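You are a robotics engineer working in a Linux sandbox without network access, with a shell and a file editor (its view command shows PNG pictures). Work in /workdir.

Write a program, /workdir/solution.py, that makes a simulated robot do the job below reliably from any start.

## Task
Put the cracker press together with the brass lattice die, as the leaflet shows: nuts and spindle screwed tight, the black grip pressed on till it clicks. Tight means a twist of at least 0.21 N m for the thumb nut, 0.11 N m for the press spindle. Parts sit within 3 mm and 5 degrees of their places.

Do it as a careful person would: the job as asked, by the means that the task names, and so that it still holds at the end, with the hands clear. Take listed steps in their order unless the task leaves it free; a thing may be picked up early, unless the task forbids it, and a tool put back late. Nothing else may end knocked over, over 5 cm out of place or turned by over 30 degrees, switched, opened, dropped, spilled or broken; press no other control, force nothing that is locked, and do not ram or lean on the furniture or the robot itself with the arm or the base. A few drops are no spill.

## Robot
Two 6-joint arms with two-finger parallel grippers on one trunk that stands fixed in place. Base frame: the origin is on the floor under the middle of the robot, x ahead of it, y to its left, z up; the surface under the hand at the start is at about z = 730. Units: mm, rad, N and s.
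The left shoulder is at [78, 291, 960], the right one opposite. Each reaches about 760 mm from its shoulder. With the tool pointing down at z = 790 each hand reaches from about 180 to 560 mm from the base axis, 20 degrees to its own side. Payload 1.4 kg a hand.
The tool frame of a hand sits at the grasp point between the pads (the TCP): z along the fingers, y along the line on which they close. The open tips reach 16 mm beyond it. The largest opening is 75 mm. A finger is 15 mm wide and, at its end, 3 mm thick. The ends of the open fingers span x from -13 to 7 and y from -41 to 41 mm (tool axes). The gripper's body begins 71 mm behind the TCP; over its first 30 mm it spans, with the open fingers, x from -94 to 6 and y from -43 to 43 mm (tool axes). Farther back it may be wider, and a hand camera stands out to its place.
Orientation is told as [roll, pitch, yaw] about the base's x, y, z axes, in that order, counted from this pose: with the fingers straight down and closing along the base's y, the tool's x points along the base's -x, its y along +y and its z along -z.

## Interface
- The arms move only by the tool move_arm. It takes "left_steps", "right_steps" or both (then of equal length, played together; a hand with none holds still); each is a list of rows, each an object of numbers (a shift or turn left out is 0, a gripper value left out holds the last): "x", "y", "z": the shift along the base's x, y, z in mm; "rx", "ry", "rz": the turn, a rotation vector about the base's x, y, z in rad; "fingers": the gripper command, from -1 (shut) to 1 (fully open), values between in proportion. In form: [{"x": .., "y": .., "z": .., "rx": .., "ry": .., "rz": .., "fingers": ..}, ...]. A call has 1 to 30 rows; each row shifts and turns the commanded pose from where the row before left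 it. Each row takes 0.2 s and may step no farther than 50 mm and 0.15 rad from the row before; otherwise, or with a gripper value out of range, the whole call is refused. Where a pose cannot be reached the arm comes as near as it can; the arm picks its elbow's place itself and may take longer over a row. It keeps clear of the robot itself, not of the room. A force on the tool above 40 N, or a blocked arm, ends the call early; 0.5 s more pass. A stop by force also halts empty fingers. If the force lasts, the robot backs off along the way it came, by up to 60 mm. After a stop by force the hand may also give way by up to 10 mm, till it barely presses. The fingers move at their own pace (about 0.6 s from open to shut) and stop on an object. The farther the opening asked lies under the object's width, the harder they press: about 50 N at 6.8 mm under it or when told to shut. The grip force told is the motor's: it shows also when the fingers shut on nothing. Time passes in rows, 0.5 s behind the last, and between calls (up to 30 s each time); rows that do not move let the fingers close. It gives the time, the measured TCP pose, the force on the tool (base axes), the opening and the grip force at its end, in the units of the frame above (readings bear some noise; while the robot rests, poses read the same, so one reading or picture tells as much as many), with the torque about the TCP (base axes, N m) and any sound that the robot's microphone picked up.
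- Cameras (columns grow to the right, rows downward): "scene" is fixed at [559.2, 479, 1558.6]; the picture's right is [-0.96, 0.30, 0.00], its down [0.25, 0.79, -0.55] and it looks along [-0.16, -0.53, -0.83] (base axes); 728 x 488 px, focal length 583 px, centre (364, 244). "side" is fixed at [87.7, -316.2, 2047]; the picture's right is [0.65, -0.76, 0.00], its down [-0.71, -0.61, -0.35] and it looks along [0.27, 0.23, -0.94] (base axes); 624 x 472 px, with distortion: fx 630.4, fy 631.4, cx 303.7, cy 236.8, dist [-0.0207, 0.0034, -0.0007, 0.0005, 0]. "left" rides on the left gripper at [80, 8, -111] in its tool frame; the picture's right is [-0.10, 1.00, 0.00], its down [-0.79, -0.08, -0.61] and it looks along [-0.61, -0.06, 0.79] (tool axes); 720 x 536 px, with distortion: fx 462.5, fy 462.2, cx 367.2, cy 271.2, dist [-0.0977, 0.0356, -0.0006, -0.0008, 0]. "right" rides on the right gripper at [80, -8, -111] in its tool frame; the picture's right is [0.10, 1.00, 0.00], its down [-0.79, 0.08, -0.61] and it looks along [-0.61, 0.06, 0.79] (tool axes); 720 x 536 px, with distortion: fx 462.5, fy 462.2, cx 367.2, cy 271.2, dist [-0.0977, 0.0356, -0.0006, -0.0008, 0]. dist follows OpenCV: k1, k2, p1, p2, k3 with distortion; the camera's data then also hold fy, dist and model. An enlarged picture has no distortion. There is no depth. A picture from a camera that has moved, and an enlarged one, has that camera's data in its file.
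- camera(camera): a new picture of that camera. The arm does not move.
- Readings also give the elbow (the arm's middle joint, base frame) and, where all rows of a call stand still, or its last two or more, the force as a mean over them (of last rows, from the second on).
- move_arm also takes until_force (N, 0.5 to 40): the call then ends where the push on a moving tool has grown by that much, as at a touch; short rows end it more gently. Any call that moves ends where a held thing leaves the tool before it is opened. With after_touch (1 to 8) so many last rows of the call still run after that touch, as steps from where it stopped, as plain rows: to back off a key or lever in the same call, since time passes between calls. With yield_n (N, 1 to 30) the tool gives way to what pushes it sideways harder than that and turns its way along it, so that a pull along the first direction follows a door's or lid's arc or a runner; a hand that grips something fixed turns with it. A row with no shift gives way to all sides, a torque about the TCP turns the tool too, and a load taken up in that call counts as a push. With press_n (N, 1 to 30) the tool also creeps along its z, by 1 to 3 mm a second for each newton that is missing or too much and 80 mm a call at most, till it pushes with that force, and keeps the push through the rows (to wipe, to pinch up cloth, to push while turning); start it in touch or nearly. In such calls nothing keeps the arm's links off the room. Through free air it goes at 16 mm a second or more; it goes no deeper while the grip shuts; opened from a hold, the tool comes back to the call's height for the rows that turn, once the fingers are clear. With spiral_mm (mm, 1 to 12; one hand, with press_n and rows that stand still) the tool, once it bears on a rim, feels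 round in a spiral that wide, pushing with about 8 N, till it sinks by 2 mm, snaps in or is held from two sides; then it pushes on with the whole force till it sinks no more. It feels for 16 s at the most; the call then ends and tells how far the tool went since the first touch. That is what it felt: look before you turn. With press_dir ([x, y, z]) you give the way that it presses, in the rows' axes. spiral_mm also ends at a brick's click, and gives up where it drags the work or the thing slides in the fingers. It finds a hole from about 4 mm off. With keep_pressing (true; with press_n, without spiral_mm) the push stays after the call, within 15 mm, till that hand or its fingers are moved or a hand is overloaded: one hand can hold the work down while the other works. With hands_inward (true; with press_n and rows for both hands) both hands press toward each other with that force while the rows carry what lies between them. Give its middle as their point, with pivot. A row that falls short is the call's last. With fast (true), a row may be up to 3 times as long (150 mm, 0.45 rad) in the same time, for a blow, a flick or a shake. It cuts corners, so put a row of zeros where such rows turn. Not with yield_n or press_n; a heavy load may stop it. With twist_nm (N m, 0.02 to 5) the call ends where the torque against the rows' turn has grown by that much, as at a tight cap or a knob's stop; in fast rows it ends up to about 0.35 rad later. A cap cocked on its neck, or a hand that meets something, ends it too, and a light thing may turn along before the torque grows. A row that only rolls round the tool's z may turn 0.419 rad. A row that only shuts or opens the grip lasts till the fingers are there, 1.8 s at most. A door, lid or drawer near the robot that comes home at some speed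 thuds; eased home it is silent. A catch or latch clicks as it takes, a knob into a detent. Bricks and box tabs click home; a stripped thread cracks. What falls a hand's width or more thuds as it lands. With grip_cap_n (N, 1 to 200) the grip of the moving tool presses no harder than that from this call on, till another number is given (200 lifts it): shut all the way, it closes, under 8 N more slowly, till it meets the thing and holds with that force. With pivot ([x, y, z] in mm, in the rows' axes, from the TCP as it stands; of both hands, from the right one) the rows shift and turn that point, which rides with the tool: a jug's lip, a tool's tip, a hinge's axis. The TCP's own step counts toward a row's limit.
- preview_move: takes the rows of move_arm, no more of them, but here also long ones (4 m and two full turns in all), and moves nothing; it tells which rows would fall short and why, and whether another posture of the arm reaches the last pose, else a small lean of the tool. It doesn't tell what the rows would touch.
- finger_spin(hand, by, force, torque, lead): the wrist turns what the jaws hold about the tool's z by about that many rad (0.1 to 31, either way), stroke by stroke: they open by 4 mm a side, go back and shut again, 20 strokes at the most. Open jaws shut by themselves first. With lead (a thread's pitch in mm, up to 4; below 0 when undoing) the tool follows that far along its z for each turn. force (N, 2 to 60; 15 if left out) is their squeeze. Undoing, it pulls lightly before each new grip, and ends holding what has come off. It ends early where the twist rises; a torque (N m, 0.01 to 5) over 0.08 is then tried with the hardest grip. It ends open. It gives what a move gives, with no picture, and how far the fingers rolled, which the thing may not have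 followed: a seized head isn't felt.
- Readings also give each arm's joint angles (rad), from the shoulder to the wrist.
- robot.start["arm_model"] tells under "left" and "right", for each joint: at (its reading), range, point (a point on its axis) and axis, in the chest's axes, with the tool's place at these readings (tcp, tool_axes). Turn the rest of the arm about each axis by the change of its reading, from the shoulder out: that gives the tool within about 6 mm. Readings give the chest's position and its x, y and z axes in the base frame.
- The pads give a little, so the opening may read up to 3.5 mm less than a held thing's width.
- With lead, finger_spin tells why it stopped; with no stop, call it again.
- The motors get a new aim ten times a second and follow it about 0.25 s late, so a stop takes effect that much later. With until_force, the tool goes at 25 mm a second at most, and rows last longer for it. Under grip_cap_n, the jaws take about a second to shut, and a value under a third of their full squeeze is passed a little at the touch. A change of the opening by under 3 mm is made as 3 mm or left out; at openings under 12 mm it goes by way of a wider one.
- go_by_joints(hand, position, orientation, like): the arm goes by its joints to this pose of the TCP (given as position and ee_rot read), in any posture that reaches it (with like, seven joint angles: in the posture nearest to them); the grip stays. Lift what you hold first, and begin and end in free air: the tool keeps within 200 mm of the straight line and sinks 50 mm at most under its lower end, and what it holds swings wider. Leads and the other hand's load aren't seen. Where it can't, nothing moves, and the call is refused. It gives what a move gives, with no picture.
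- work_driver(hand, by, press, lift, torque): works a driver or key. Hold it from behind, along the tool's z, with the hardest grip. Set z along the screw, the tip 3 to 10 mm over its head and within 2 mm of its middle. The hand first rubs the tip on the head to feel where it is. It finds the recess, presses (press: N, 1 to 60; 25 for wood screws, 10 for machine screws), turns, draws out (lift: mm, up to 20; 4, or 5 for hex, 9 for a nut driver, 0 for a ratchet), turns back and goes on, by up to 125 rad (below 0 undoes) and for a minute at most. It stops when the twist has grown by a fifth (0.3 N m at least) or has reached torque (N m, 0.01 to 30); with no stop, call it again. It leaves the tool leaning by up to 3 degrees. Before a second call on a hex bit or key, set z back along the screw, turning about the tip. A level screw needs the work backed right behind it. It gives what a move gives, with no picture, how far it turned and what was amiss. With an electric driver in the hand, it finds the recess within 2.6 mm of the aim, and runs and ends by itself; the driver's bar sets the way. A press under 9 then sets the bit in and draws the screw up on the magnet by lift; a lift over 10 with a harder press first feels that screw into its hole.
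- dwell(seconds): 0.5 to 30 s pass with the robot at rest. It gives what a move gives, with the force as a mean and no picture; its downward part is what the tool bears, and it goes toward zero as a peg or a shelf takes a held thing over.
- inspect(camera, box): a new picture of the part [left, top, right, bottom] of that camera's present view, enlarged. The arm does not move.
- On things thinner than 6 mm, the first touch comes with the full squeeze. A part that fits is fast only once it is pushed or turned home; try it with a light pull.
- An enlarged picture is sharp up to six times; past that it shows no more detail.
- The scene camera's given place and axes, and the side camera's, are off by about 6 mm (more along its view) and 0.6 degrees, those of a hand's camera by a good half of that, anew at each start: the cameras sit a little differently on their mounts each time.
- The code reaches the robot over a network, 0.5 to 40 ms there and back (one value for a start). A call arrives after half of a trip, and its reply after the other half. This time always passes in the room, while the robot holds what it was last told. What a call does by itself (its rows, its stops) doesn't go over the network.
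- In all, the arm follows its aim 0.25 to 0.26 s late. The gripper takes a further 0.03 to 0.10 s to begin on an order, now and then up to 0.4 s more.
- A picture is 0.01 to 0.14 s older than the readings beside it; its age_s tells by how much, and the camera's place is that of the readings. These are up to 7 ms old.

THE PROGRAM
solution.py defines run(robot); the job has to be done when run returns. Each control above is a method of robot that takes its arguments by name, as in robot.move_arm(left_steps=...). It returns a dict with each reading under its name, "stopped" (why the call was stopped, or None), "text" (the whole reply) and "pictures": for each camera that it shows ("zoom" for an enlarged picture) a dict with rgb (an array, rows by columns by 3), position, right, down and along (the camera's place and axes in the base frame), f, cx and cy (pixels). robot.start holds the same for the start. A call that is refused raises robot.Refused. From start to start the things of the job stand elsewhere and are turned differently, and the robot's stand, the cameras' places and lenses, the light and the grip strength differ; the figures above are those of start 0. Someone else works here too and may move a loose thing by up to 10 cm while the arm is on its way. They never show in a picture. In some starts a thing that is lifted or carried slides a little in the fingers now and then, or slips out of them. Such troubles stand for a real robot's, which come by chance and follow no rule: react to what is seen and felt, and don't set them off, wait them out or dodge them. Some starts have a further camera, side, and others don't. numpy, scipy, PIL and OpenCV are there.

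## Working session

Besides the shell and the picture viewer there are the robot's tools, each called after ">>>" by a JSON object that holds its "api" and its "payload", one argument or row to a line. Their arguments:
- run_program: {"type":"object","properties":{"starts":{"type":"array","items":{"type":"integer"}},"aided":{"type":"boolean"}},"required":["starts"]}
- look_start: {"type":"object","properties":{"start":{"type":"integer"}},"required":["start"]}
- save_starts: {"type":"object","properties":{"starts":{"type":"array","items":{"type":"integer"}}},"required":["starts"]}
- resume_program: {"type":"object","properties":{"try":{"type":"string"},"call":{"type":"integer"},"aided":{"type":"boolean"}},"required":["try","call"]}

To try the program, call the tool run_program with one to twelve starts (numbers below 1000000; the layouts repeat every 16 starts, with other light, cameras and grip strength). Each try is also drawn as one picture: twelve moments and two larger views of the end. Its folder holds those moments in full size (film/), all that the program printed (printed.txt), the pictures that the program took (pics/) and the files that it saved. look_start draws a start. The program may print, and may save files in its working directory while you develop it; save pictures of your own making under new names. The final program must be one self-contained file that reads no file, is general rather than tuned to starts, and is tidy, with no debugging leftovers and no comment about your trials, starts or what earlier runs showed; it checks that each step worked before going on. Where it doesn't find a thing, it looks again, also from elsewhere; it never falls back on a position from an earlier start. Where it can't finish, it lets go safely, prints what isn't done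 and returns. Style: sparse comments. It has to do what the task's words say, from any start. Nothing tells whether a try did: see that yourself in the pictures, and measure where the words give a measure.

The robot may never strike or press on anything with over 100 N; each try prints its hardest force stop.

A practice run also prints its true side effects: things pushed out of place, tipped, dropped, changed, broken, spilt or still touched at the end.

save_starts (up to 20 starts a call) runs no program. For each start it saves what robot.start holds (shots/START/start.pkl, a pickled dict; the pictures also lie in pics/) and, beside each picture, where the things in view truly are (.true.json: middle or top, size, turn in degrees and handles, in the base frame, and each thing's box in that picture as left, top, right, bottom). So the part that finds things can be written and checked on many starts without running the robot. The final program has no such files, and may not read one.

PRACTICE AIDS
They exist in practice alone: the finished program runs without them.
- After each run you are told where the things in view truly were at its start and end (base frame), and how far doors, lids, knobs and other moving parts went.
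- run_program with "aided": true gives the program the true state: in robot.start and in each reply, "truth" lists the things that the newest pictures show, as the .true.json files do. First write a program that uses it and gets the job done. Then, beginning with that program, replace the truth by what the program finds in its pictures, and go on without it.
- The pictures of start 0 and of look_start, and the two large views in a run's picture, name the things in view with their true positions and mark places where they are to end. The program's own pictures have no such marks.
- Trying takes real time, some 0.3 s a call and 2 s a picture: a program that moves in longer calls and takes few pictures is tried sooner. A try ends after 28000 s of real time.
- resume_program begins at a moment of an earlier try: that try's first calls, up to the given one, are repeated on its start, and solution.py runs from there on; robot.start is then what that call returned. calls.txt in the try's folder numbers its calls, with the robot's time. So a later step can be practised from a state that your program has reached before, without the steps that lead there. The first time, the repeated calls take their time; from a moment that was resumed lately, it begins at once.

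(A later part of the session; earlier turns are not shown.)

```bash
cd /workdir; cat src/g_job.py
```

```text
# ---------------------------------------------------------------- the job

# Grip forces (N). On a screw the pads slip at 0.01 to 0.015 N m a newton, which sets the twist.
LIGHT, FIRM = 12, 34
# Twists (N m): what the joints' friction may add to the reading, and what is enough for any screw.
FRICTION, AMPLE_TWIST = 0.2, 0.3
FAULTS = Trouble, ValueError, LookupError, ArithmeticError, cv2.error


class Wrench:
    """One hand turning a screw on the stand, stroke by stroke."""

    def __init__(self, job, kind, y):
        self.job, self.kind, self.seat, self.thing = job, kind, job.seat(kind, y), job.mounted(kind, y)
        self.arm, self.start, self.span = self.sweep()
        P("sweep", self.arm.side, self.span, np.degrees(acos(-self.start[2, 2])))  # DEV
        job.expect_stand(self.arm)
        job.approach(self.arm, self.at(0, 25), kind.width + 14)
        self.gauge()

    @property
    def height(self):
        return self.thing.T[2, 3] - self.seat[2, 3]

    def sink(self, by):
        self.thing.T = shift(z=max(self.height - by, 0)) @ self.seat

    def at(self, angle, lift=0.0):
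        return self.seat @ shift(z=self.height + lift) @ spin(-angle) @ inv(self.seat) @ self.start

    def sweep(self):
        """The longest clear stroke about the axis: the arm, its first tool pose and the angle."""
        def clear(arm, tool, skip):
            return self.job.room(arm, tool, self.kind.width + 14, skip=[self.thing, *skip], enough=10, alone=True) >= 10

        kind, best, step = self.kind, (0, None), 0.07
        for arm, tilt in itertools.product(self.job.arms, kind.turn_tilts):
            stroke = []
            for heading in np.arange(2.2, -2.2, -step):
                tool = pose(aim(heading, tilt), apply(self.seat, kind.turn_at * UP)) @ shift(z=-kind.turn_depth)
                qs = [arm.joints_for(shift(z=z) @ tool) for z in (0, 10, 35)]
                fine = (min(map(slack, qs)) > 0.06 and qs[1][2] > 0.65
                        and clear(arm, tool, [self.job.mounted(YOKE)]) and clear(arm, shift(z=7) @ tool, []))
                stroke = stroke + [tool] if fine else []
                merit = min(len(stroke) - 4, 27) - 20 * abs(tilt - kind.turn_tilts[0])
                if merit > best[0]:
                    best = merit, (arm, stroke[0], step * (len(stroke) - 1))
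        if best[1] is None:
            raise NoWay(f"no room to turn the {self.kind.name}")
        return best[1]

    def gauge(self):
        """See how far the screw stands above its seat."""
        view = self.arm.look()
        self.job.anchor(self.arm, view)
        doubt = spread(0.5, 0.5, 1.5, 0.003, 0.003, 0.003)
        T, score, _ = locate(view, self.kind.shape, self.thing.T, doubt, [(YOKED, self.job.stand)])
        self.job.snap("gauge", view, [(YOKED, self.job.stand), (self.kind.shape, T)])  # DEV
        P("  gauge", self.kind.name, round(score, 2), dd(T, self.seat)[:3], "count", round(self.height, 2), self.job.robot.screws(0))  # DEV
        seen = T[2, 3] - self.seat[2, 3] if score > 0.3 else self.height
        self.sink(0.5 * (self.height - seen))
        return seen

    def check(self, angle, within):
        if norm(diff(self.arm.tool, self.at(angle))[:3]) > within:
            P("OFF", angle, dd(self.arm.tool, self.at(angle)), dd(self.arm.read, self.arm.cmd), self.arm.trim, self.arm.q, self.arm.reading("wrist_force"))  # DEV
            raise Trouble(f"the hand is pushed off the {self.kind.name}")

    def grip(self, squeeze):
        self.arm.reach(self.at(0), pace=6, rows=3)
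        self.arm.settle(self.at(0), 1.5, tries=4)
        self.check(0, 8)
        P("    grip", dd(self.arm.tool, self.at(0))[:3])  # DEV
        self.arm.fingers(0, grip_cap_n=squeeze)
        if abs(self.arm.gap + 1 - self.kind.width) > 5:
            raise Trouble(f"the fingers missed the {self.kind.name}")

    def turn(self, angles):
        """Gives the angle reached, which is short of the last where the robot takes a slip for a loss."""
        try:
            self.arm.trace([self.at(angle) for angle in angles])
            return angles[-1]
        except Stopped:
            return max(diff(self.at(0), self.arm.tool)[5], 0)

    def swing_back(self, angle):
        self.arm.fingers(self.kind.width + 14)
        self.arm.resync()
        self.check(angle, 14)
        back = [self.at((1 - t) * angle, 6) for t in eased(angle / 0.14)]
        self.arm.trace([self.at(angle, 3), self.at(angle, 6), *back])

    def leave(self):
        self.arm.fingers(self.kind.width + 14)
        self.arm.reach(shift(z=25) @ self.arm.tool_at(self.arm.goal))

    def wind(self, depth):
        """Turn with a light grip by as much as takes the screw so far down. Gives how high it is then seen."""
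        strokes = int(2 * pi * depth / self.kind.pitch / self.span) + 1
        angle = 2 * pi * depth / self.kind.pitch / strokes
        for _ in range(strokes):
            self.grip(LIGHT)
            turned = self.turn(angle * eased(angle / 0.14))
            P("    stroke", round(turned, 2), self.arm.gap, self.arm.reading("gripper_force"), self.arm.reading("torque")[2], dd(self.arm.tool, self.at(turned))[:3])  # DEV
            self.swing_back(turned)
            self.sink(turned / (2 * pi) * self.kind.pitch)
        return self.gauge()

    def run_down(self):
        """Stop at the seat without a twist, so that the yoke stays level."""
        for _ in range(4 + int(1.5 * self.height / self.kind.pitch)):
            if self.height < 0.25:
                return
            self.wind(min(self.height, self.kind.pitch))
        raise Trouble(f"the {self.kind.name} does not run down")

    def snug(self):
        """Go on until the screw is seen to stay down while the fingers slide round it for a whole turn."""
        seen = self.wind(self.height + 0.6)
        for _ in range(6):
            before, seen = seen, self.wind(self.kind.pitch)
            if before - seen < 0.45 * self.kind.pitch and seen < 2:
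                return
        raise Trouble(f"the {self.kind.name} does not come to its seat")

    def drag(self):
        """How far the stand has turned along with the screw."""
        stand, view = self.job.stand, self.arm.look()
        mode = 0.07 * np.r_[np.cross(UP, (stand - self.seat)[:3, 3]), UP]
        doubt = self.arm.doubt(self.arm.seeming(view, stand)) + np.outer(mode, mode) + spread(1.5, 1.5, 0, 0, 0, 0)
        T, score, _ = locate(view, YOKED, stand, doubt, self.job.on_stand())
        self.note = round(score, 2), dd(T, stand)[[0, 1, 5]]  # DEV
        return -diff(T, stand)[5] * (score > 0.35)

    def tighten(self):
        """Turn on until the twist is ample or the stand turns along, gripping harder where the pads slip too soon."""
        twist = 0.0
        for squeeze in range(FIRM, 51, 4):
            self.grip(squeeze)
            for angle in np.arange(0.16, self.span, 0.16):
                self.check(self.turn([angle - 0.08, angle]), 12)
                twist = max(twist, self.arm.reading("torque")[2] - FRICTION)
                P("    piece", round(angle, 2), self.arm.gap, self.arm.reading("gripper_force"), self.arm.reading("torque")[2], 0, *(self.drag(), self.note)[1], self.job.robot.truth.get("press stand", {}).get("yaw"), self.job.robot.screws(0)[1:])  # DEV
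                if twist > AMPLE_TWIST or self.drag() > rad(5):
                    break
            if any("crack" in sound for sound in self.job.heard):
                raise Trouble(f"the {self.kind.name} has stripped its thread")
            if twist > self.kind.tight:
                print(f"The {self.kind.name} is tight at {twist:.2f} N m.")
                return
            self.swing_back(angle)
        raise Trouble(f"the {self.kind.name} does not get tight")


class Job(Handler):
    """Builds the press step by step."""

    def seat(self, kind, y=0.0):
        return self.stand @ shift(0, y, kind.seat) @ spin(pi / 2 * (kind is YOKE))

    def prepare(self):
        self.stand = self.find_stand()
        self.centre = self.stand[:3, 3].copy()
        self.fixed = [Thing(FRAME, self.stand), Thing(LEAFLET, shift(*self.centre))]
        for arm in self.arms:
            arm.find_fingers(self.robot.start["pictures"][arm.side])
        self.survey([view for arm in self.arms for view in self.calibrate(arm)])

    def fetch(self, kind, seat):
        """Pick a part up so that it can go on its seat: the arm, and its tool pose there."""
        for _ in range(5):
            plans = {thing: self.plan(thing, seat) for thing in self.find(kind)}
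            thing = min(plans, key=lambda t: plans[t][0])
            _, arm, first, last = plans[thing]
            if not thing.examined:
                self.examine(arm or self.nearest(thing), thing)
                _, arm, first, last = self.plan(thing, seat)
            P("plan", kind.name, arm and arm.side, round(_, 1), arm and np.degrees([acos(-first[2, 2]), acos(-last[2, 2])]))  # DEV
            if arm:
                self.take(arm, thing, first)
                return arm, last
            if not self.shunt(thing, seat):
                break
        raise Trouble(f"no way to bring the {kind.name} to the stand")

    def nearest(self, thing):
        return min(self.arms, key=lambda arm: norm(thing.middle - arm.chain.base))

    def make_way(self):
        """Lay the spindle anew if it would be hard to take once the yoke is on."""
        coming = [Thing(YOKE, self.seat(YOKE))] + [Thing(NUT, self.seat(NUT, y)) for y in (ROD, -ROD)]
        thing, = self.find(SPINDLE)
        if self.foresee(thing, self.seat(SPINDLE), coming) > 12:
            self.examine(self.nearest(thing), thing)
            self.shunt(thing, self.seat(SPINDLE), coming)

    def place(self, kind, y=0.0):
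        seat = self.seat(kind, y)
        if kind in self.missing and self.seated(kind, seat):
            return
        arm, last = self.fetch(kind, seat)
        with self.trying(last):
            self.insert(arm, seat, last)
        self.release(arm)
        if not self.seated(kind, seat, arm):
            raise Trouble(f"the {kind.name} does not sit right")

    # ------------------------------------------------------------ screwing

    def mounted(self, kind, y=0.0):
        place = self.seat(kind, y)[:3, 3]
        return min((t for t in self.fixed if t.kind is kind), key=lambda t: norm(t.T[:3, 3] - place))

    def screw(self, kind, y, *stages):
        wrench = Wrench(self, kind, y)
        for stage in stages:
            stage(wrench)
        wrench.leave()

    def pressing_pose(self, thing):
        """The arm and the tool pose that bear on a part's top with the least give."""
        ways = []
        for arm, tilt in itertools.product(self.arms, rad(np.arange(15, 66, 5))):
            for tool in spun(thing.kind, thing.T, shift(z=thing.kind.height) @ pose(aim(0, tilt)) @ shift(-5, 0, -16)):
                q = arm.joints_for(tool)
                give = arm.chain.jacobian(q)[2] * -38 / STIFFNESS
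                if min(slack(q), slack(q + give), slack(arm.joints_for(shift(z=30) @ tool))) > 0.03:
                    ways.append((abs(give).max(), arm, tool))
        for _, arm, tool in sorted(ways, key=lambda w: w[0]):
            if self.room(arm, tool, 0, skip=[thing], alone=True) > 10:
                return arm, tool
        raise NoWay(f"no room to press the {thing.kind.name}")

    def click(self):
        """Press on the grip with shut fingers, harder and harder, until it is heard to snap home."""
        arm, tool = self.pressing_pose(self.mounted(GRIP))
        self.expect_stand(arm)
        self.approach(arm, shift(z=20) @ tool, 0)
        self.anchor(arm, arm.look())
        arm.reach(shift(z=4) @ tool)
        arm.settle(shift(z=4) @ tool, 1.0, tries=3)
        arm.reach(tool, -3 * UP, rows=3)
        self.heard = [sound for sound in self.heard if "snap" in sound]
        lead = np.zeros(2)
        try:
            for force in (7, 11, 15, 19, 23, 27, 30, 30):
                arm.reach(shift(*lead) @ tool, -1.2 * force * UP, rows=6, press_n=force, press_dir=[0, 0, -1])
                P("  press", force, arm.reading("wrist_force"), dd(arm.tool, tool), self.heard)  # DEV
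                off = diff(arm.tool, tool)[:2]
                if self.heard or norm(off) > 9:
                    break
                lead -= 0.7 * off
            arm.reach(tool, rows=6)
        except Trouble:
            if not self.heard:
                raise
        finally:
            arm.reach(shift(z=30) @ tool, pace=8)
            arm.resync()
        if not self.heard:
            raise Trouble("the grip did not click")

    # ------------------------------------------------------------ the whole

    def free_hands(self):
        for arm in self.arms:
            if not self.holds(arm):
                arm.load = None
                if arm.reading("gripper_force") > 2:
                    arm.fingers(arm.gap + 12)
            arm.withdraw()
        for arm in self.arms:
            if arm.load:
                self.park(self.other(arm))
                self.put_back(arm)
        for arm in self.arms:
            self.park(arm)

    def recover(self):
        self.stale = True
        self.free_hands()
        if self.stand is not None:
            self.check_stand()

    def steps(self):
        yield "find the parts", self.prepare
        for kind in (DIE, RING, BARREL, PISTON, COLLAR):
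            yield f"set in the {kind.name}", partial(self.place, kind)
        yield "lay the spindle ready", self.make_way
        yield "put the yoke on", partial(self.place, YOKE)
        for y in (ROD, -ROD):
            yield "start a thumb nut", partial(self.place, NUT, y)
            yield "run a thumb nut down", partial(self.screw, NUT, y, Wrench.run_down)
        yield "snug a thumb nut", partial(self.screw, NUT, -ROD, Wrench.snug)
        for y in (ROD, -ROD):
            yield "tighten a thumb nut", partial(self.screw, NUT, y, Wrench.snug, Wrench.tighten)
        yield "start the spindle", partial(self.place, SPINDLE)
        yield "screw the spindle tight", partial(self.screw, SPINDLE, 0, Wrench.snug, Wrench.tighten)
        yield "put the grip on", partial(self.place, GRIP)
        yield "press the grip home", self.click

    def attempt(self, step):
        self.shunned = []
        for tries in range(8):
            try:
                if tries:
                    self.recover()
                return step()
            except FAULTS as trouble:
                P(__import__("traceback").format_exc()) if not isinstance(trouble, Trouble) else 0  # DEV
                P("TROUBLE", trouble, self.robot.n, self.now["time_s"])  # DEV
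                print(f"Setback: {trouble}.")
                last = trouble
        raise Trouble(last)

    def work(self):
        steps = list(self.steps())
        for i, (name, step) in enumerate(steps):
            if i < getattr(self, "skip", 0):  # DEV
                continue  # DEV
            self.mark(i, name)  # DEV
            try:
                self.attempt(step)
            except Trouble as trouble:
                print(f"Stopped, as {trouble}. Not done:", "; ".join(dict.fromkeys(name for name, _ in steps[i:])))
                break
        for _ in range(3):
            with suppress(*FAULTS):
                return self.free_hands()
        print("Not done: move the hands clear")

    def mark(self, i, name):  # DEV
        import dbg  # DEV
        P("=====", i, name)  # DEV
        dbg.checkpoint(self, f"{i:02d}")  # DEV


def run(robot):
    cv2.setNumThreads(1)
    Job(robot).work()
```

```bash
cd /workdir; cat src/f_hand.py
```

```text
# ---------------------------------------------------------------- handling


def unspun(T, like):
    """The pose T without its spin about its own axis, counted from another pose."""
    return pose(between(like[:3, 2], T[:3, 2]) @ like[:3, :3], T[:3, 3])


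def alike(kind, T, like):
    """Of the poses in which a part looks as it does at T, the one nearest to another pose."""
    if kind.sides:
        return min(T @ spins(kind.sides), key=lambda S: norm(diff(S, like)[3:]))
    return unspun(T, like)


class Handler(Finder):
    """Takes parts and sets them down."""

    def snap(self, name, view, items):  # DEV
        import dbg  # DEV
        dbg.snap(f"v{self.robot.n:04d}_{name}", view, items)  # DEV

    def holds(self, arm):
        return arm.load is not None and abs(arm.gap + 1 - arm.load.kind.width) < 5

    def grasp(self, arm, thing, tool):
        kind = thing.kind
        wide = kind is GRIP and all(self.room(arm, shift(z=z) @ tool, 75, skip=[thing], alone=True) > 6
                                    for z in (0, 15, 30))
        self.approach(arm, shift(z=kind.hover) @ tool, 75 if wide else kind.width + 12)
        level = abs(thing.T[2, 2]) > 0.99 or abs(thing.T[2, 2]) < 0.1 and kind.lies
        slop = spread(3, 3, 0.1, 0.001, 0.001, 0.05) if level else spread(3, 3, 2, 0.06, 0.06, 0.08)
        for near in (False, True):
            view = arm.look()
            cov = spread(1.5, 1.5, 0.8, 0.008, 0.008, 0.02) if near else arm.doubt(arm.seeming(view, thing.T)) + slop
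            T, score, _ = locate(view, kind.shape, thing.T, cov, self.around(thing.T, thing))
            P("  seen", kind.name, round(score, 2), dd(T, thing.T))  # DEV
            self.snap("seen", view, [(kind.shape, T)])  # DEV
            if score > (0.45 if near else 0.3):
                tool, thing.T = alike(kind, T, thing.T) @ inv(thing.T) @ tool, T
            elif not near or score < 0.15 and not refutations(thing, self.refuted):
                self.lose(thing)
            if not near:
                arm.reach(shift(z=kind.hover - 14) @ tool)
                arm.settle(shift(z=kind.hover - 14) @ tool, 1.5, tries=3)
                arm.reach(tool)
            arm.settle(tool, 1.0, tries=4)
            P("  at", dd(arm.tool, tool))  # DEV
        if norm(diff(arm.tool, tool)[:3]) > 7:
            raise Trouble(f"the hand is held up on its way to the {kind.name}")
        arm.fingers(0, grip_cap_n=kind.squeeze)
        pad = thing.T @ shift(z=kind.pad)
        off = diff(inv(arm.tool) @ pad, inv(tool) @ pad)
        arm.load = Thing(kind, nudge(inv(tool) @ pad, off * (1, 0, 1, 0, 1, 0)) @ shift(z=-kind.pad))
        P("  gap", kind.name, arm.gap, arm.reading("gripper_force"))  # DEV
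        if not self.holds(arm):
            arm.load = None
            arm.fingers(kind.width + 12)
            raise Trouble(f"the fingers missed the {kind.name}")
        (self.loose if thing in self.loose else self.fixed).remove(thing)

    def take(self, arm, thing, tool):
        with self.trying(tool):
            self.grasp(arm, thing, tool)
        self.lift(arm)
        self.check_load(arm)

    def lift(self, arm):
        """Go straight up, far enough to bring the load off the stand if it is there."""
        kind, T = arm.load.kind, arm.carrying(arm.x)
        rise = kind.hover + 5
        if norm(T[:2, 3] - self.stand[:2, 3]) < 70:
            rise = max(5, BOARD + kind.seat + kind.entry + 20 - T[2, 3])
        arm.reach(shift(z=rise) @ arm.tool)

    def check_load(self, arm):
        """See how the part sits in the fingers, and where the stand is. Gives how clearly the stand showed."""
        load, kind = arm.load, arm.load.kind
        if not self.holds(arm):
            raise Trouble(f"the {kind.name} has left the fingers")
        view = arm.look()
        expected = view.tool @ load.T
        hiding = self.around(expected)
        T, score, _ = locate(view, kind.shape, expected, spread(1.2, 1.2, 1.2, 0.015, 0.015, 0.015), hiding)
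        first = score  # DEV
        if score < 0.6:
            wider = locate(view, kind.shape, expected, self.slide_doubt(view.tool, expected), hiding)
            if wider[1] > score + 0.1:
                T, score, _ = wider
        was = load.T  # DEV
        if score > 0.35:
            load.T = inv(view.tool) @ (T if kind.sides or kind.plain is GRIP else unspun(T, expected))
        seen = 0
        if norm(T[:2, 3] - self.stand[:2, 3]) < 90:
            seen = self.watch(arm) if kind is YOKE else self.anchor(arm, view, (kind.shape, T))
        P("  load", kind.name, round(first, 2), round(score, 2), round(seen, 2), dd(load.T, was), arm.gap)  # DEV
        self.snap("load", view, [(kind.shape, arm.tool @ load.T)] + self.around(self.stand))  # DEV
        return seen

    @staticmethod
    def slide_doubt(tool, T):
        """Covariance of a held part's pose if it may have slid or swung between the pads."""
        x, y, z = tool[:3, :3].T
        swing = np.r_[np.cross(y, T[:3, 3] - apply(tool, PAD)), y]
        modes = np.array([[*4 * x, 0, 0, 0], [*4 * z, 0, 0, 0], 0.12 * swing])
        return modes.T @ modes + spread(0.5, 0.5, 0.5, 0.01, 0.01, 0.01)

    def watch(self, arm):
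        """Let the other hand's camera tell where this hand's load is."""
        other = self.other(arm)
        if norm(other.q - PARK) < 0.2:
            return 0
        view = other.look()
        self.anchor(other, view, (arm.load.kind.shape, arm.carrying(arm.x)))
        return arm.learn(arm.carrying, view, arm.load.kind.shape, self.around(self.stand))

    def insert(self, arm, seat, last):
        kind = arm.load.kind
        goal = kind.apparent(alike(kind, seat, last @ arm.load.T), apply(last, CAMERA))

        def at(z, x=0.0, y=0.0, yaw=0.0):
            return arm.relaxed(shift(x, y, z) @ goal @ spin(yaw) @ inv(arm.load.T), kind.play)

        def error():
            self.check_load(arm)
            P("    err", dd(arm.carrying(arm.x), goal), arm.reading("wrist_force"))  # DEV
            return offset()

        def offset():
            return arm.carrying(arm.x)[:3, 3] - goal[:3, 3]

        def stir(z, centre, radius, enough):
            """Circle wider and wider until the part is felt to sink."""
            for k in range(4):
                t = np.linspace(k, k + 1, 10 + 2 * k)[1:]
                r, a = radius * t / 4, 2 * pi * t
                yaw = 0.003 * r * np.sin(1.6 * a) * (kind is YOKE)
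                arm.trace([at(z, *p) for p in zip(centre[0] + r * np.cos(a), centre[1] + r * np.sin(a), yaw)])
                P("      turn", k, offset(), arm.reading("wrist_force"))  # DEV
                if offset()[2] < enough - 0.5:
                    break
            arm.reach(at(z, *centre), None, pace=4)

        def sinks(z, enough, rounds, recentre):
            """Stir the part until it is seen to be low enough."""
            centre = np.zeros(2)
            for radius in range(6, 6 + rounds):
                off = error()
                if off[2] < enough:
                    return True
                centre = np.clip(centre - recentre * off[:2], -5, 5)
                stir(z, centre, radius, enough)
            return error()[2] < enough

        def slide_to_middle():
            """Take out the play that the part has on its seat."""
            lead = np.zeros(2)
            for _ in range(4):
                if norm(offset()[:2]) < 1:
                    break
                lead -= np.clip(1.2 * offset()[:2], -2, 2)
                arm.reach(at(0, *lead), -1.0 * UP, rows=4)
                error()

        def check_way():
            if min(slack(arm.joints_for(at(z))) for z in (kind.drop, kind.entry + 20)) < 0 \
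                    or self.room(arm, at(kind.drop), arm.gap, alone=True) < -1.5:
                raise Trouble(f"the {kind.name} sits badly in the fingers")

        check_way()
        self.travel(arm, arm.joints_near(at(kind.entry + 20)))
        if kind is YOKE:
            self.face(self.other(arm), apply(self.stand, 175 * UP), 0, rad(70), 240)
        if self.check_load(arm) < 0.35:
            arm.reach(at(kind.entry + 10), pace=6)
            if self.check_load(arm) < 0.35:
                raise Trouble("the stand is not where it was")
        for overshoot in (3, 1.5, 4):
            check_way()
            z = max(kind.entry - kind.sunk - overshoot, 0)
            arm.reach(at(kind.entry + 5), pace=6)
            arm.settle(at(kind.entry + 5), 1.0, tries=4)
            arm.reach(at(z), -1.0 * UP, rows=5)
            if sinks(z, kind.entry - kind.sunk, 3, 0.7):
                break
            arm.reach(at(kind.entry + 14))
            self.check_load(arm)
        else:
            raise Trouble(f"the {kind.name} would not go in")
        arm.reach(at(kind.drop), -1.5 * UP * (not kind.drop), pace=6, rows=3)
        if not sinks(kind.drop, kind.drop + 3, 4, 0):
            raise Trouble(f"the {kind.name} would not go home")
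        if kind in (DIE, BARREL, COLLAR):
            slide_to_middle()

    def release(self, arm):
        load, arm.load = arm.load, None
        thing = Thing(load.kind.plain, arm.tool @ load.T)
        arm.trim = np.zeros(6)
        arm.follow([arm.q] * 2, ())
        arm.fingers(load.kind.width + 4)
        arm.reach(shift(z=load.kind.hover + load.kind.drop) @ arm.tool, pace=8)
        return thing

    def free_spots(self, kind, near, tilt):
        """Poses at a tilt on the board, the roomy and near ones first."""
        spots = []
        for x, y in itertools.product(range(-150, 100, 25), range(-250, 251, 25)):
            p = self.centre + (x, y, 0)
            room = min(t.clearance(np.array([p + z * UP for z in (5, 25, 65)]).T, 120) for t in self.things)
            if room > kind.size / 2 + 12:
                spots.append((0.15 * norm((p - near)[:2]) - min(room - kind.size / 2, 50), p))
        spots.sort(key=lambda s: s[0])
        apart = []
        for _, p in spots:
            if all(norm(p - q) > 70 for q in apart):
                apart.append(p)
        return [shift(*p) @ T for p in apart for T in lying(kind.plain, tilt)[::2]]

    def set_down(self, arm, tool):
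        self.travel(arm, arm.joints_near(shift(z=30) @ tool))
        T = tool @ arm.load.T
        self.check_load(arm)
        arm.reach(T @ inv(arm.load.T), -1.5 * UP, pace=5)
        self.loose.append(self.release(arm))

    def put_back(self, arm):
        """Lay the load on a free spot of the board."""
        kind = arm.load.kind
        spots = [T for tilt in (kind.lies, *kind.leans, pi) for T in self.free_spots(kind, arm.tool[:3, 3], tilt)]
        for lift, T in itertools.product((0, 5, 12), spots):
            tools = spun(kind, shift(z=lift) @ T, inv(arm.load.T))
            tool = self.easiest(arm, self.options(arm, tools, 35), 35, kind.width + 4, [])[1]
            if tool is not None:
                return self.set_down(arm, tool)
        raise NoWay(f"no place to lay the {kind.name} down")

    def foresee(self, thing, seat, coming):
        """What it will cost to bring a part to its seat once some others are on the stand."""
        now, self.fixed = self.fixed, [*self.fixed, *coming]
        cost, self.fixed = self.plan(thing, seat)[0], now
        return cost

    def shunt(self, thing, seat, coming=()):
        """Lay a part anew, so that one grasp brings it to its seat or else that it is less overturned."""
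        plain, now, best = thing.kind, lean(thing.T), (np.inf,)
        kinds = [plain] + [plain.held_at(*end) for end in plain.ends]
        self.loose.remove(thing)
        for tilt in [plain.lies] + [tilt for tilt in plain.leans if tilt < now + 0.1]:
            for i, T in enumerate(self.free_spots(plain, thing.middle, tilt)):
                if i > 80 or i > 20 and best[0] < 25:
                    break
                onward = min(self.foresee(Thing(plain, T), seat, coming), 50 + tilt if tilt < now - 0.3 else np.inf)
                for kind in kinds if onward < best[0] - 2 else ():
                    cost, *way = self.plan(Thing(kind, thing.T), T)
                    best = min(best, (cost + onward, kind, T, *way), key=lambda b: b[0])
            if best[0] < 25:
                break
        self.loose.append(thing)
        if best[0] == np.inf:
            return False
        _, thing.kind, T, arm, first, last = best
        P("shunt", best[0], thing.kind.pad, self.where(Thing(plain, T)))  # DEV
        self.take(arm, thing, first)
        self.set_down(arm, alike(plain, T, last @ arm.load.T) @ inv(arm.load.T))
        return True

    def seated(self, kind, seat, near=None):
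        """Whether a part is seen in its place. One that is seen askew there counts as loose."""
        def views():
            if near:
                yield near, near.look()
            for swing, arm in itertools.product((0, 35), self.arms):
                yield from ((arm, view) for view in self.tour(arm, [(due.middle, swing, 15, 240, due)]))

        due, askew = Thing(kind, shift(z=kind.drop * bool(kind.pitch)) @ seat), []
        doubt = spread(1, 1, 2, 0.03, 0.03, 0.02 + 0.3 * (kind is GRIP))
        for arm, view in views():
            self.anchor(arm, view, (kind.shape, due.T))
            expected = kind.apparent(due.T, view.eye)
            T, score, _ = locate(view, kind.shape, expected, doubt, self.around(seat))
            P("  seated", kind.name, round(score, 2), dd(T, expected))  # DEV
            self.snap("seated", view, [(kind.shape, T)] + self.around(self.stand))  # DEV
            off = T[:3, 3] - expected[:3, 3]
            if score > 0.45 and norm(off[:2]) < 2.8 and abs(off[2]) < 2.8 + bool(kind.pitch) and lean(T) < rad(5):
                self.fixed.append(due)
                return True
            wider = doubt + spread(4, 4, 4, 0.1, 0.1, 0)
            T, score, _ = locate(view, kind.shape, shift(z=4) @ due.T, wider, self.around(seat))
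            if score > 0.55 and apply(T, kind.middle)[2] > due.middle[2]:
                askew.append(Thing(kind, T, score))
        if len(askew) > 1:
            self.loose.append(max(askew, key=lambda t: t.merit))
        return False
```

```bash
cd /workdir; cat src/e_find.py
```

```text
# ---------------------------------------------------------------- finding things

NEAR = [(-130, 90), (-100, 260), (60, 250), (100, 90)]
FAR = [(-130, 0), (-100, 380), (80, 380), (110, 0)]


def seek_stand(view, doubt):
    """Where the stand seems to be, going by its red body and then by its edges: pose and score."""
    red = cv2.GaussianBlur(view.red().astype(np.float32), (0, 0), 2)
    red[[0, -1]] = red[:, [0, -1]] = 0
    body = np.vstack([s.skin(30) for s in STAND[:4]]) * (0.92, 0.95, 1)
    places = np.array([(x, y, BOARD) for x in range(300, 720, 12) for y in range(-330, 340, 12)])
    guesses = []
    for yaw in np.arange(-pi / 2, pi / 2, pi / 12):
        share = sample(red, view.pixel(places[:, None] + apply(spin(yaw), body))).mean(1)
        guesses.append((share.max(), shift(*places[share.argmax()]) @ spin(yaw)))
    guesses.sort(key=lambda g: -g[0])
    found = [locate(view, STAND, T, doubt + spread(8, 8, 0, 0, 0, 0.08))[:2] for _, T in guesses[:3]]
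    return max(found, key=lambda f: f[1])


def stood(view, T):
    """The upright pose on the board that a pose seen with some error stands for."""
    x, y, _ = view.on_level(view.pixel(apply(T, 60 * UP)), BOARD + 60)[0]
    return shift(x, y, BOARD) @ spin(wrap(atan2(T[1, 0], T[0, 0]), pi))


def square(half, step=2.5):
    g = np.arange(-half, half, step)
    return np.stack(np.meshgrid(g, g, [0], indexing="ij"), -1).reshape(-1, 3)


def rest(kind, tilt, yaw=0.0, level=0.0):
    """A part's pose with its middle over the origin and its lowest point at the level."""
    T = spin(yaw) @ tip(tilt) @ shift(*-kind.middle)
    return shift(z=level - apply(T, kind.cloud)[:, 2].min()) @ T


def lying(kind, tilt, level=0.0):
    """A part's poses at one tilt, turned every way that makes a difference."""
    if kind is YOKE:
        return [rest(kind, 0, a, level) for a in np.arange(18) * pi / 18 if tilt == 0]
    n = 1 if tilt in (0, pi) else 16 if kind.lies else 10
    return [rest(kind, tilt, a, level) for a in np.arange(n) * 2 * pi / n]


@lru_cache(maxsize=None)
def rests(kind, odd=False):
    """How a part usually lies, or else how it may when it has fallen over or off the board."""
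    if not odd:
        return lying(kind, kind.lies)
    tilts = sorted({0, pi / 2, 0 if kind.reversible else pi, *kind.leans})
    places = [(t, z) for t in tilts for z in (0, TABLE - BOARD) if (t, z) != (kind.lies, 0)]
    return [T for t, z in places + [(0.6, TABLE - BOARD)] * (kind is NUT) for T in lying(kind, t, z)]


def refutations(thing, refuted):
    return sum(t.kind is thing.kind and norm(t.middle - thing.middle) < 25 for t in refuted)


def likeness(kind, tints):
    miss = np.minimum(tints, (9, 0.9, 0.7)) - np.array(kind.tint)
    return np.exp(-0.5 * ((miss / (0.45, 0.22, 0.24)) ** 2).sum(-1))


class Survey:
    """Finds parts by how their edges and colours agree over several views."""

    def __init__(self, views, centre, known):
        self.views, self.centre, self.known = views, centre, list(known)
        for v in views:
            v.flow = packed(np.dstack([2 * cv2.GaussianBlur(v.grain, (0, 0), 2), np.ones((v.h, v.w), np.float32)]))
            v.flow[v.covered() > 0] = v.flow[[0, -1]] = v.flow[:, [0, -1]] = 0
            v.busy = packed(cv2.GaussianBlur(norm(v.grain, axis=2), (0, 0), 2))
            del v.grain
            for thing in known:
                self.mask(v, thing)
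            r, g, b = cv2.split(np.log(cv2.GaussianBlur(v.rgb, (0, 0), 1).astype(np.float32) + 6))
            tints = np.dstack([g, r - g, g - b])
            board = (v.flow[..., 2] > 0) & (v.paint([slab(160, 290, -1, 0, x=-20)], shift(*centre)) > 0)
            v.tints = packed(tints - np.median(tints[board if board.sum() > 3000 else v.covered() == 0][::7], axis=0))

    @staticmethod
    def mask(view, thing):
        view.flow[cv2.dilate(view.paint(thing.kind.shape, thing.T), np.ones((7, 7))) > 0] = 0

    def share(self, view, thing):
        """How much of a thing the view has in sight."""
        X = apply(thing.T, thing.kind.core)
        return sample(view.flow, view.pixel(X))[:, 2].mean() * (norm(X[0] - view.eye) < 560)

    def best_views(self, thing, n):
        def merit(v):
            return self.share(v, thing) ** 2 * v.f[0] / norm(v.eye - thing.middle)
        return sorted((v for v in self.views if self.share(v, thing) > 0.5), key=merit)[:-n - 1:-1]

    def votes(self, views, kind, T, offsets):
        """How well a part's edges agree with the views, for each shift from a pose."""
        total, mid = np.zeros((len(offsets), 2)), apply(T, kind.middle)
        for v in views:
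            X, uv, normal = bare_edges(v, [*kind.shape, *kind.marks], T, 7)
            X, uv, normal = (a[np.linspace(0, len(X) - 1, 64).astype(int)] for a in (X, uv, normal))
            J = pixel_jacobian(v, np.vstack([X, mid]), mid)
            U = (offsets @ (J[:-1] - J[-1])[..., :3].reshape(-1, 3).T).reshape(len(offsets), -1, 2)
            U += uv - v.pixel(mid) + v.pixel(mid + offsets)[:, None]
            weights = np.zeros((len(X), 3, 2), np.float32)
            weights[:, :2, 0], weights[:, 2, 1] = doubled(normal), 1
            total += sample(v.flow, U).reshape(len(offsets), -1) @ weights.reshape(-1, 2) / len(X)
        return total[:, 0] / (total[:, 1] + 0.1 * len(views) + 0.05)

    def chart(self, kind, odd, tile):
        """Where in a square a part may lie: by its edges if it can lie only one way, else by its colour."""
        T, offsets = shift(*tile) @ rests(kind)[0], square(60)
        X = apply(T, kind.middle) + offsets - 4 * odd * UP
        views = [v for v in self.views
                 if norm(X.mean(0) - v.eye) < 540 and sample(v.flow, v.pixel(X[::37]))[:, 2].mean() > 0.08]
        if not odd and len(rests(kind)) == 1:
            return self.votes(views, kind, T, offsets).reshape(48, 48)
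        total, weight = np.zeros(len(X)), 0.5
        for v in views:
            uv = v.pixel(X)
            free = sample(v.flow, uv)[:, 2]
            total, weight = total + free * sample(v.busy, uv) * likeness(kind, sample(v.tints, uv)), weight + free
        return (total / weight).reshape(48, 48)

    def places(self, kind, odd):
        xs, ys = (-140, -20, 100), range(-300 - 120 * odd, 301, 120)
        chart = np.block([[self.chart(kind, odd, self.centre + (x, y, 0)) for y in ys] for x in xs])
        if odd or len(rests(kind)) > 1:
            chart = cv2.GaussianBlur(chart, (0, 0), kind.size / 11)
        peaks = np.argwhere((chart == cv2.dilate(chart, np.ones((13, 13)))) & (chart > 0.4 * chart.max()))
        peaks = sorted(peaks, key=lambda p: -chart[tuple(p)])[:6]
        return [self.centre + (xs[0] - 60 + 2.5 * i, ys[0] - 60 + 2.5 * j, 0) for i, j in peaks]

    def borne(self, kind, T, reach):
        """False for a pose at the table's level where the board is, or at the board's where it is not."""
        place = (apply(T, kind.middle) - self.centre)[:2]
        beyond = np.max([BOARD_EDGES[0] - place, place - BOARD_EDGES[1]])
        return beyond > -reach - 12 if apply(T, kind.cloud)[:, 2].min() < BOARD - 6 else beyond < reach + 5

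    def pin(self, kind, poses, reach):
        """The likeliest of some poses, each within reach of where it is given, as a thing with its merit."""
        views, offsets, found = self.best_views(Thing(kind, poses[0]), 5), square(reach), []
        poses = [T for T in poses if self.borne(kind, T, reach)] or poses
        if not views:
            return Thing(kind, poses[0], 0)
        for T in poses:
            votes = self.votes(views, kind, T, offsets)
            found.append((votes.max(), shift(*offsets[votes.argmax()]) @ T))
        found.sort(key=lambda f: -f[0])
        polished = (self.polish(views, kind, T) for vote, T in found[:3] if vote >= found[0][0] - 0.2)
        thing = max(polished, key=lambda t: t.merit)
        if kind is SPINDLE and threaded_end(views, thing.T) > 0:
            thing = self.polish(views, kind, thing.T @ shift(z=63) @ tip(pi))
        tints = [np.median(sample(v.tints, v.pixel(apply(thing.T, kind.core))), axis=0) for v in views]
        thing.merit *= likeness(kind, np.median(tints, axis=0)) ** 0.5
        return thing

    def polish(self, views, kind, T):
        """Climb to the best agreement by small turns about the part's middle."""
        upright, mid = abs(float(T[2, 2])), shift(*kind.middle)
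        askew = 0.1 < upright < 0.99
        axes = [UP] * (upright < 0.99 or kind in (YOKE, GRIP)) + [np.cross(UP, T[:3, 2])] * askew
        offsets, vote = np.vstack([square(2.1, 1) + z * UP for z in ((-1.5, 0, 1.5) if askew else (0,))]), 0
        for step in (0.3, 0.15, 0.08, 0.04, 0.02):
            for w in [0 * UP] + [s * step * axis for axis in axes for s in (1, -1)]:
                trial = nudge(T @ mid, np.r_[0, 0, 0, w]) @ inv(mid)
                votes = self.votes(views, kind, trial, offsets)
                if votes.max() > vote:
                    vote, T = votes.max(), shift(*offsets[votes.argmax()]) @ trial
        others = [(t.kind.shape, t.T) for t in self.known if norm(t.middle - T[:3, 3]) < 220]
        doubt = spread(1.5, 1.5, 1, 0.02, 0.02, 0.03)
        outline_found = np.median([fit([v], kind.shape, T, doubt, (3, 2, 1.5, 1), others)[1] for v in views[:3]])
        return Thing(kind, T, np.sqrt(vote * outline_found))

    def search(self, kind, refuted, lenient):
        """The likeliest place of a part that two views agree on; places that a close look has refuted come last."""
        best, rank = None, 0
        for odd in (False, True):
            poses = rests(kind) + rests(kind, True) * odd
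            for place in self.places(kind, odd):
                thing = self.pin(kind, [shift(*place) @ T for T in poses], 6 if len(poses) == 1 else 0.45 * kind.size)
                thing.merit *= 0.85 if odd else 1
                trust = thing.merit * 0.6 ** refutations(thing, refuted)
                likely = thing.merit > kind.least or lenient and trust > 0.27
                if (likely and trust > rank and len(self.best_views(thing, 2)) == 2
                        and not any(thing.overlaps(t) for t in self.known)):
                    best, rank = thing, trust
            if rank > 1.35 * kind.least:
                break
        if best:
            self.note(best)
        return best

    def note(self, thing):
        self.known.append(thing)
        for v in self.views:
            self.mask(v, thing)


def bossed(views, T):
    """How much speaks for a thumb nut's boss being on the side where the pose has it."""
    total = 0
    for v in views:
        at = locate(v, NUT.shape, T, spread(1.5, 1.5, 1.5, 0.05, 0.05, 0.05), (), 2)[0]
        _, uv, normal = visible_edges(v, NUT.shape[:1], at, [(NUT.shape[1:], at)], 2)
        if len(uv) > 1:
            off, clear = nearest_edges(v, uv, normal, 1)
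            total += (clear * (abs(off) < 1.2) - 0.45).sum()
    return total


def threaded_end(views, T):
    """Below 0 if the spindle's lower end is the one that shows stripes across it."""
    stripes = []
    for z0 in (6.5, 44.5):
        steps = []
        for v in views:
            x, y, _ = apply(inv(T), v.eye)
            X = apply(T, [[(5.8 * cos(a), 5.8 * sin(a), z) for z in z0 + np.arange(0, 11.5, 0.5)]
                          for a in atan2(y, x) + np.linspace(-0.7, 0.7, 5)])
            shown = ~hidden(SPINDLE.shape[1:2], T, X.reshape(-1, 3), v.eye, -1.5).reshape(X.shape[:2])
            shown &= sample(v.flow, v.pixel(X))[..., 2] > 0.5
            tone = sample(v.tone, v.pixel(X)).mean(2)
            steps += list(abs(2 * tone[:, 3:-3] - tone[:, :-6] - tone[:, 6:])[shown[:, :-6] & shown[:, 6:]])
        stripes.append(np.median(steps) if len(steps) > 20 else 4.0)
    return np.log((stripes[1] + 0.5) / (stripes[0] + 0.5))


class Finder(Cell):
    """Keeps track of the stand and the loose parts."""

    stale, refuted = False, ()

    @property
    def missing(self):
        return list((Counter(PARTS) - Counter(t.kind.plain for t in self.things)).elements())

    def find_stand(self):
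        def pictures():
            fixed = [c for c in ("scene", "side") if c in self.robot.start["pictures"]]
            if self.stand is None:
                yield from (View(self.robot.start["pictures"][c]) for c in fixed)
            for arm in self.arms:
                self.park(arm)
            yield from (View(self.call("camera", camera=c)["pictures"][c]) for c in fixed)
            for arm in self.arms:
                self.travel(arm, PARK * (-1, 1, 1, 1, 1, 1))
                yield arm.look()
                self.park(arm)

        for view in pictures():
            T, score = seek_stand(view, spread(4, 4, 8, 0.01, 0.01, 0.01))
            P("stand", round(score, 2), stood(view, T)[:3, 3])  # DEV
            if score > (0.5 if self.fixed[2:] else 0.6):
                return stood(view, T)
        raise Trouble("the stand is nowhere to be seen")

    def sighted(self, arm):
        stops = [(apply(self.stand, 110 * UP), swing, 35, 300) for swing in (0, 35, -35)]
        return any(view.anchored > 0.52 for stop in stops for view in self.tour(arm, [stop]))

    def expect_stand(self, arm):
        if not self.sighted(arm):
            raise Trouble("the stand is not where it was")

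    def check_stand(self):
        """Take new bearings if a hand does not see the stand where it should."""
        if not all(map(self.sighted, self.arms)):
            was, self.stand = self.stand, self.find_stand()
            for thing in self.fixed:
                if thing.kind is not LEAFLET:
                    thing.T = self.stand @ inv(was) @ thing.T
            for arm in self.arms:
                arm.forget()
                self.calibrate(arm)

    def on_stand(self):
        return self.around(self.stand, *[t for t in self.fixed if t.kind in (FRAME, YOKE)])

    def anchor(self, arm, view, *others):
        """Correct the arm's errors by how the view shows the stand."""
        yoked = any(t.kind is YOKE for t in self.fixed)
        return arm.anchor(view, YOKED if yoked else STAND, self.stand, self.on_stand() + list(others))

    def peer(self, arm, target, swing, tilt, distance, thing=None):
        """Look at a point, from a side that is swung so far from the arm's own."""
        x, y, _ = target - arm.chain.base
        self.face(arm, target, atan2(y, x) + rad(swing), rad(tilt), distance, thing)
        view = arm.look()
        view.anchored = self.anchor(arm, view)
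        view.__dict__.pop("grain", None)
        return view

    def tour(self, arm, stops):
        views = []
        self.park(self.other(arm))
        for stop in stops:
            with suppress(NoWay):
                views.append(self.peer(arm, *stop))
        return views

    def calibrate(self, arm):
        for _ in range(3):
            views = self.tour(arm, [(apply(self.stand, 90 * UP), *way) for way in
                                    ((0, 20, 330), (35, 35, 300), (-35, 35, 300), (0, 50, 270), (0, 10, 270))])
            P("calibrate", arm.side, np.round([v.anchored for v in views], 2), np.degrees(arm.x[OFFSET]), arm.x[BASE])  # DEV
            good = [v for v in views if v.anchored > (0.52 if self.fixed[2:] else 0.6)]
            if len(good) >= 3:
                return good
            arm.forget()
        raise Trouble(f"the {arm.side} hand cannot make out the stand")

    def survey(self, views=()):
        """Find all parts that are still loose, looking from more places while one is missing."""
        views, before = list(views), [Thing(t.kind.plain, t.T, t.merit) for t in self.loose if t.merit]
        for swing, spots in ((0, NEAR), (35, NEAR + FAR), (-35, NEAR + FAR)):
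            for arm in self.arms:
                views += self.tour(arm, [(self.centre + (x, -arm.chain.s * y, 10), swing, 5, 310) for x, y in spots])
            survey = Survey(views, self.centre, self.fixed)
            self.loose = [t for t in before if self.still_there(survey, t)]
            for thing in self.loose:
                survey.note(thing)
            self.loose += filter(None, [survey.search(kind, self.refuted, swing < 0) for kind in self.missing])
            P("survey", [(t.kind.name[-6:], round(float(t.merit), 2), *self.where(t)) for t in self.loose])  # DEV
            self.stash("survey", (self.stand, self.fixed, self.loose, [v.lean() for v in views]))  # DEV
            if not self.missing:
                break
        self.stale = False

    @staticmethod
    def still_there(survey, thing):
        if not survey.best_views(thing, 1):
            return True
        seen = survey.pin(thing.kind, [thing.T], 5)
        thing.T = seen.T
        return seen.merit > thing.least

    def find(self, kind):
        if self.stale:
            self.survey()
        things = [t for t in self.loose if t.kind is kind]
        if not things:
            raise Trouble(f"the {kind.name} is nowhere to be seen")
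        return things

    def examine(self, arm, thing):
        """Look at a loose part from close by, mend its pose and see that its neighbours are still there."""
        kind, tricky = thing.kind, thing.kind in (NUT, SPINDLE) or float(thing.T[2, 2]) < 0.99
        poses = [thing.T] + [shift(*thing.middle[:2], BOARD) @ T for T in rests(kind) + rests(kind, True)] * tricky
        views = []
        for ways in ([(0, 5)], [(35, 15), (-35, 15), (0, -5)])[tricky:]:
            views += self.tour(arm, [(thing.middle, swing, tilt, 250 + kind.height / 2, thing) for swing, tilt in ways])
            survey = Survey(views, self.centre, [t for t in self.things if t is not thing and t.kind is not LEAFLET])
            seen = survey.pin(kind, poses, 8)
            if seen.merit > thing.least:
                break
        flipped = seen.T @ shift(z=2 * kind.pad) @ tip(pi)
        if kind is NUT and bossed(views, flipped) > bossed(views, seen.T):
            seen = survey.pin(kind, [T for T in [flipped, *poses] if T[:3, 2] @ flipped[:3, 2] > 0.8], 8)
        gone = [t for t in self.loose
                if t is not thing and not refutations(t, self.refuted) and any(self.missed(v, t) for v in views)]
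        P("examine", kind.name, round(seen.merit, 2), self.where(seen), "gone", [t.kind.name for t in gone])  # DEV
        self.stash("examine", (self.stand, self.fixed, [seen] + self.loose, [v.lean() for v in views]))  # DEV
        if seen.merit > thing.least:
            thing.T = seen.T
        elif survey.best_views(thing, 1) and refutations(thing, self.refuted) < 2:
            gone.append(thing)
        if gone:
            self.lose(*gone)
        thing.examined = True

    def lose(self, *things):
        self.refuted += things
        for thing in things:
            thing.merit = 0
        raise Trouble(f"the {things[-1].kind.name} is not where it was")

    def missed(self, view, thing):
        """Whether a thing should show plainly in a view and does not."""
        shape, others = thing.kind.shape, self.around(thing.T, thing)
        if norm(view.eye - thing.middle) > 420:
            return False
        if len(visible_edges(view, shape, thing.T, others)[0]) < 0.85 * len(bare_edges(view, shape, thing.T, 4)[0]):
            return False
        return locate(view, shape, thing.T, spread(2.5, 2.5, 1, 0.03, 0.03, 0.08), others, 2)[1] < 0.2

    def stash(self, name, data):  # DEV
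        import dbg  # DEV
        dbg.stash(f"s{self.robot.n:04d}_{name}", *data)  # DEV

    def where(self, thing):  # DEV
        return [int(x) for x in np.round(thing.middle - self.centre)] + [int(np.degrees(lean(thing.T)))]  # DEV
```

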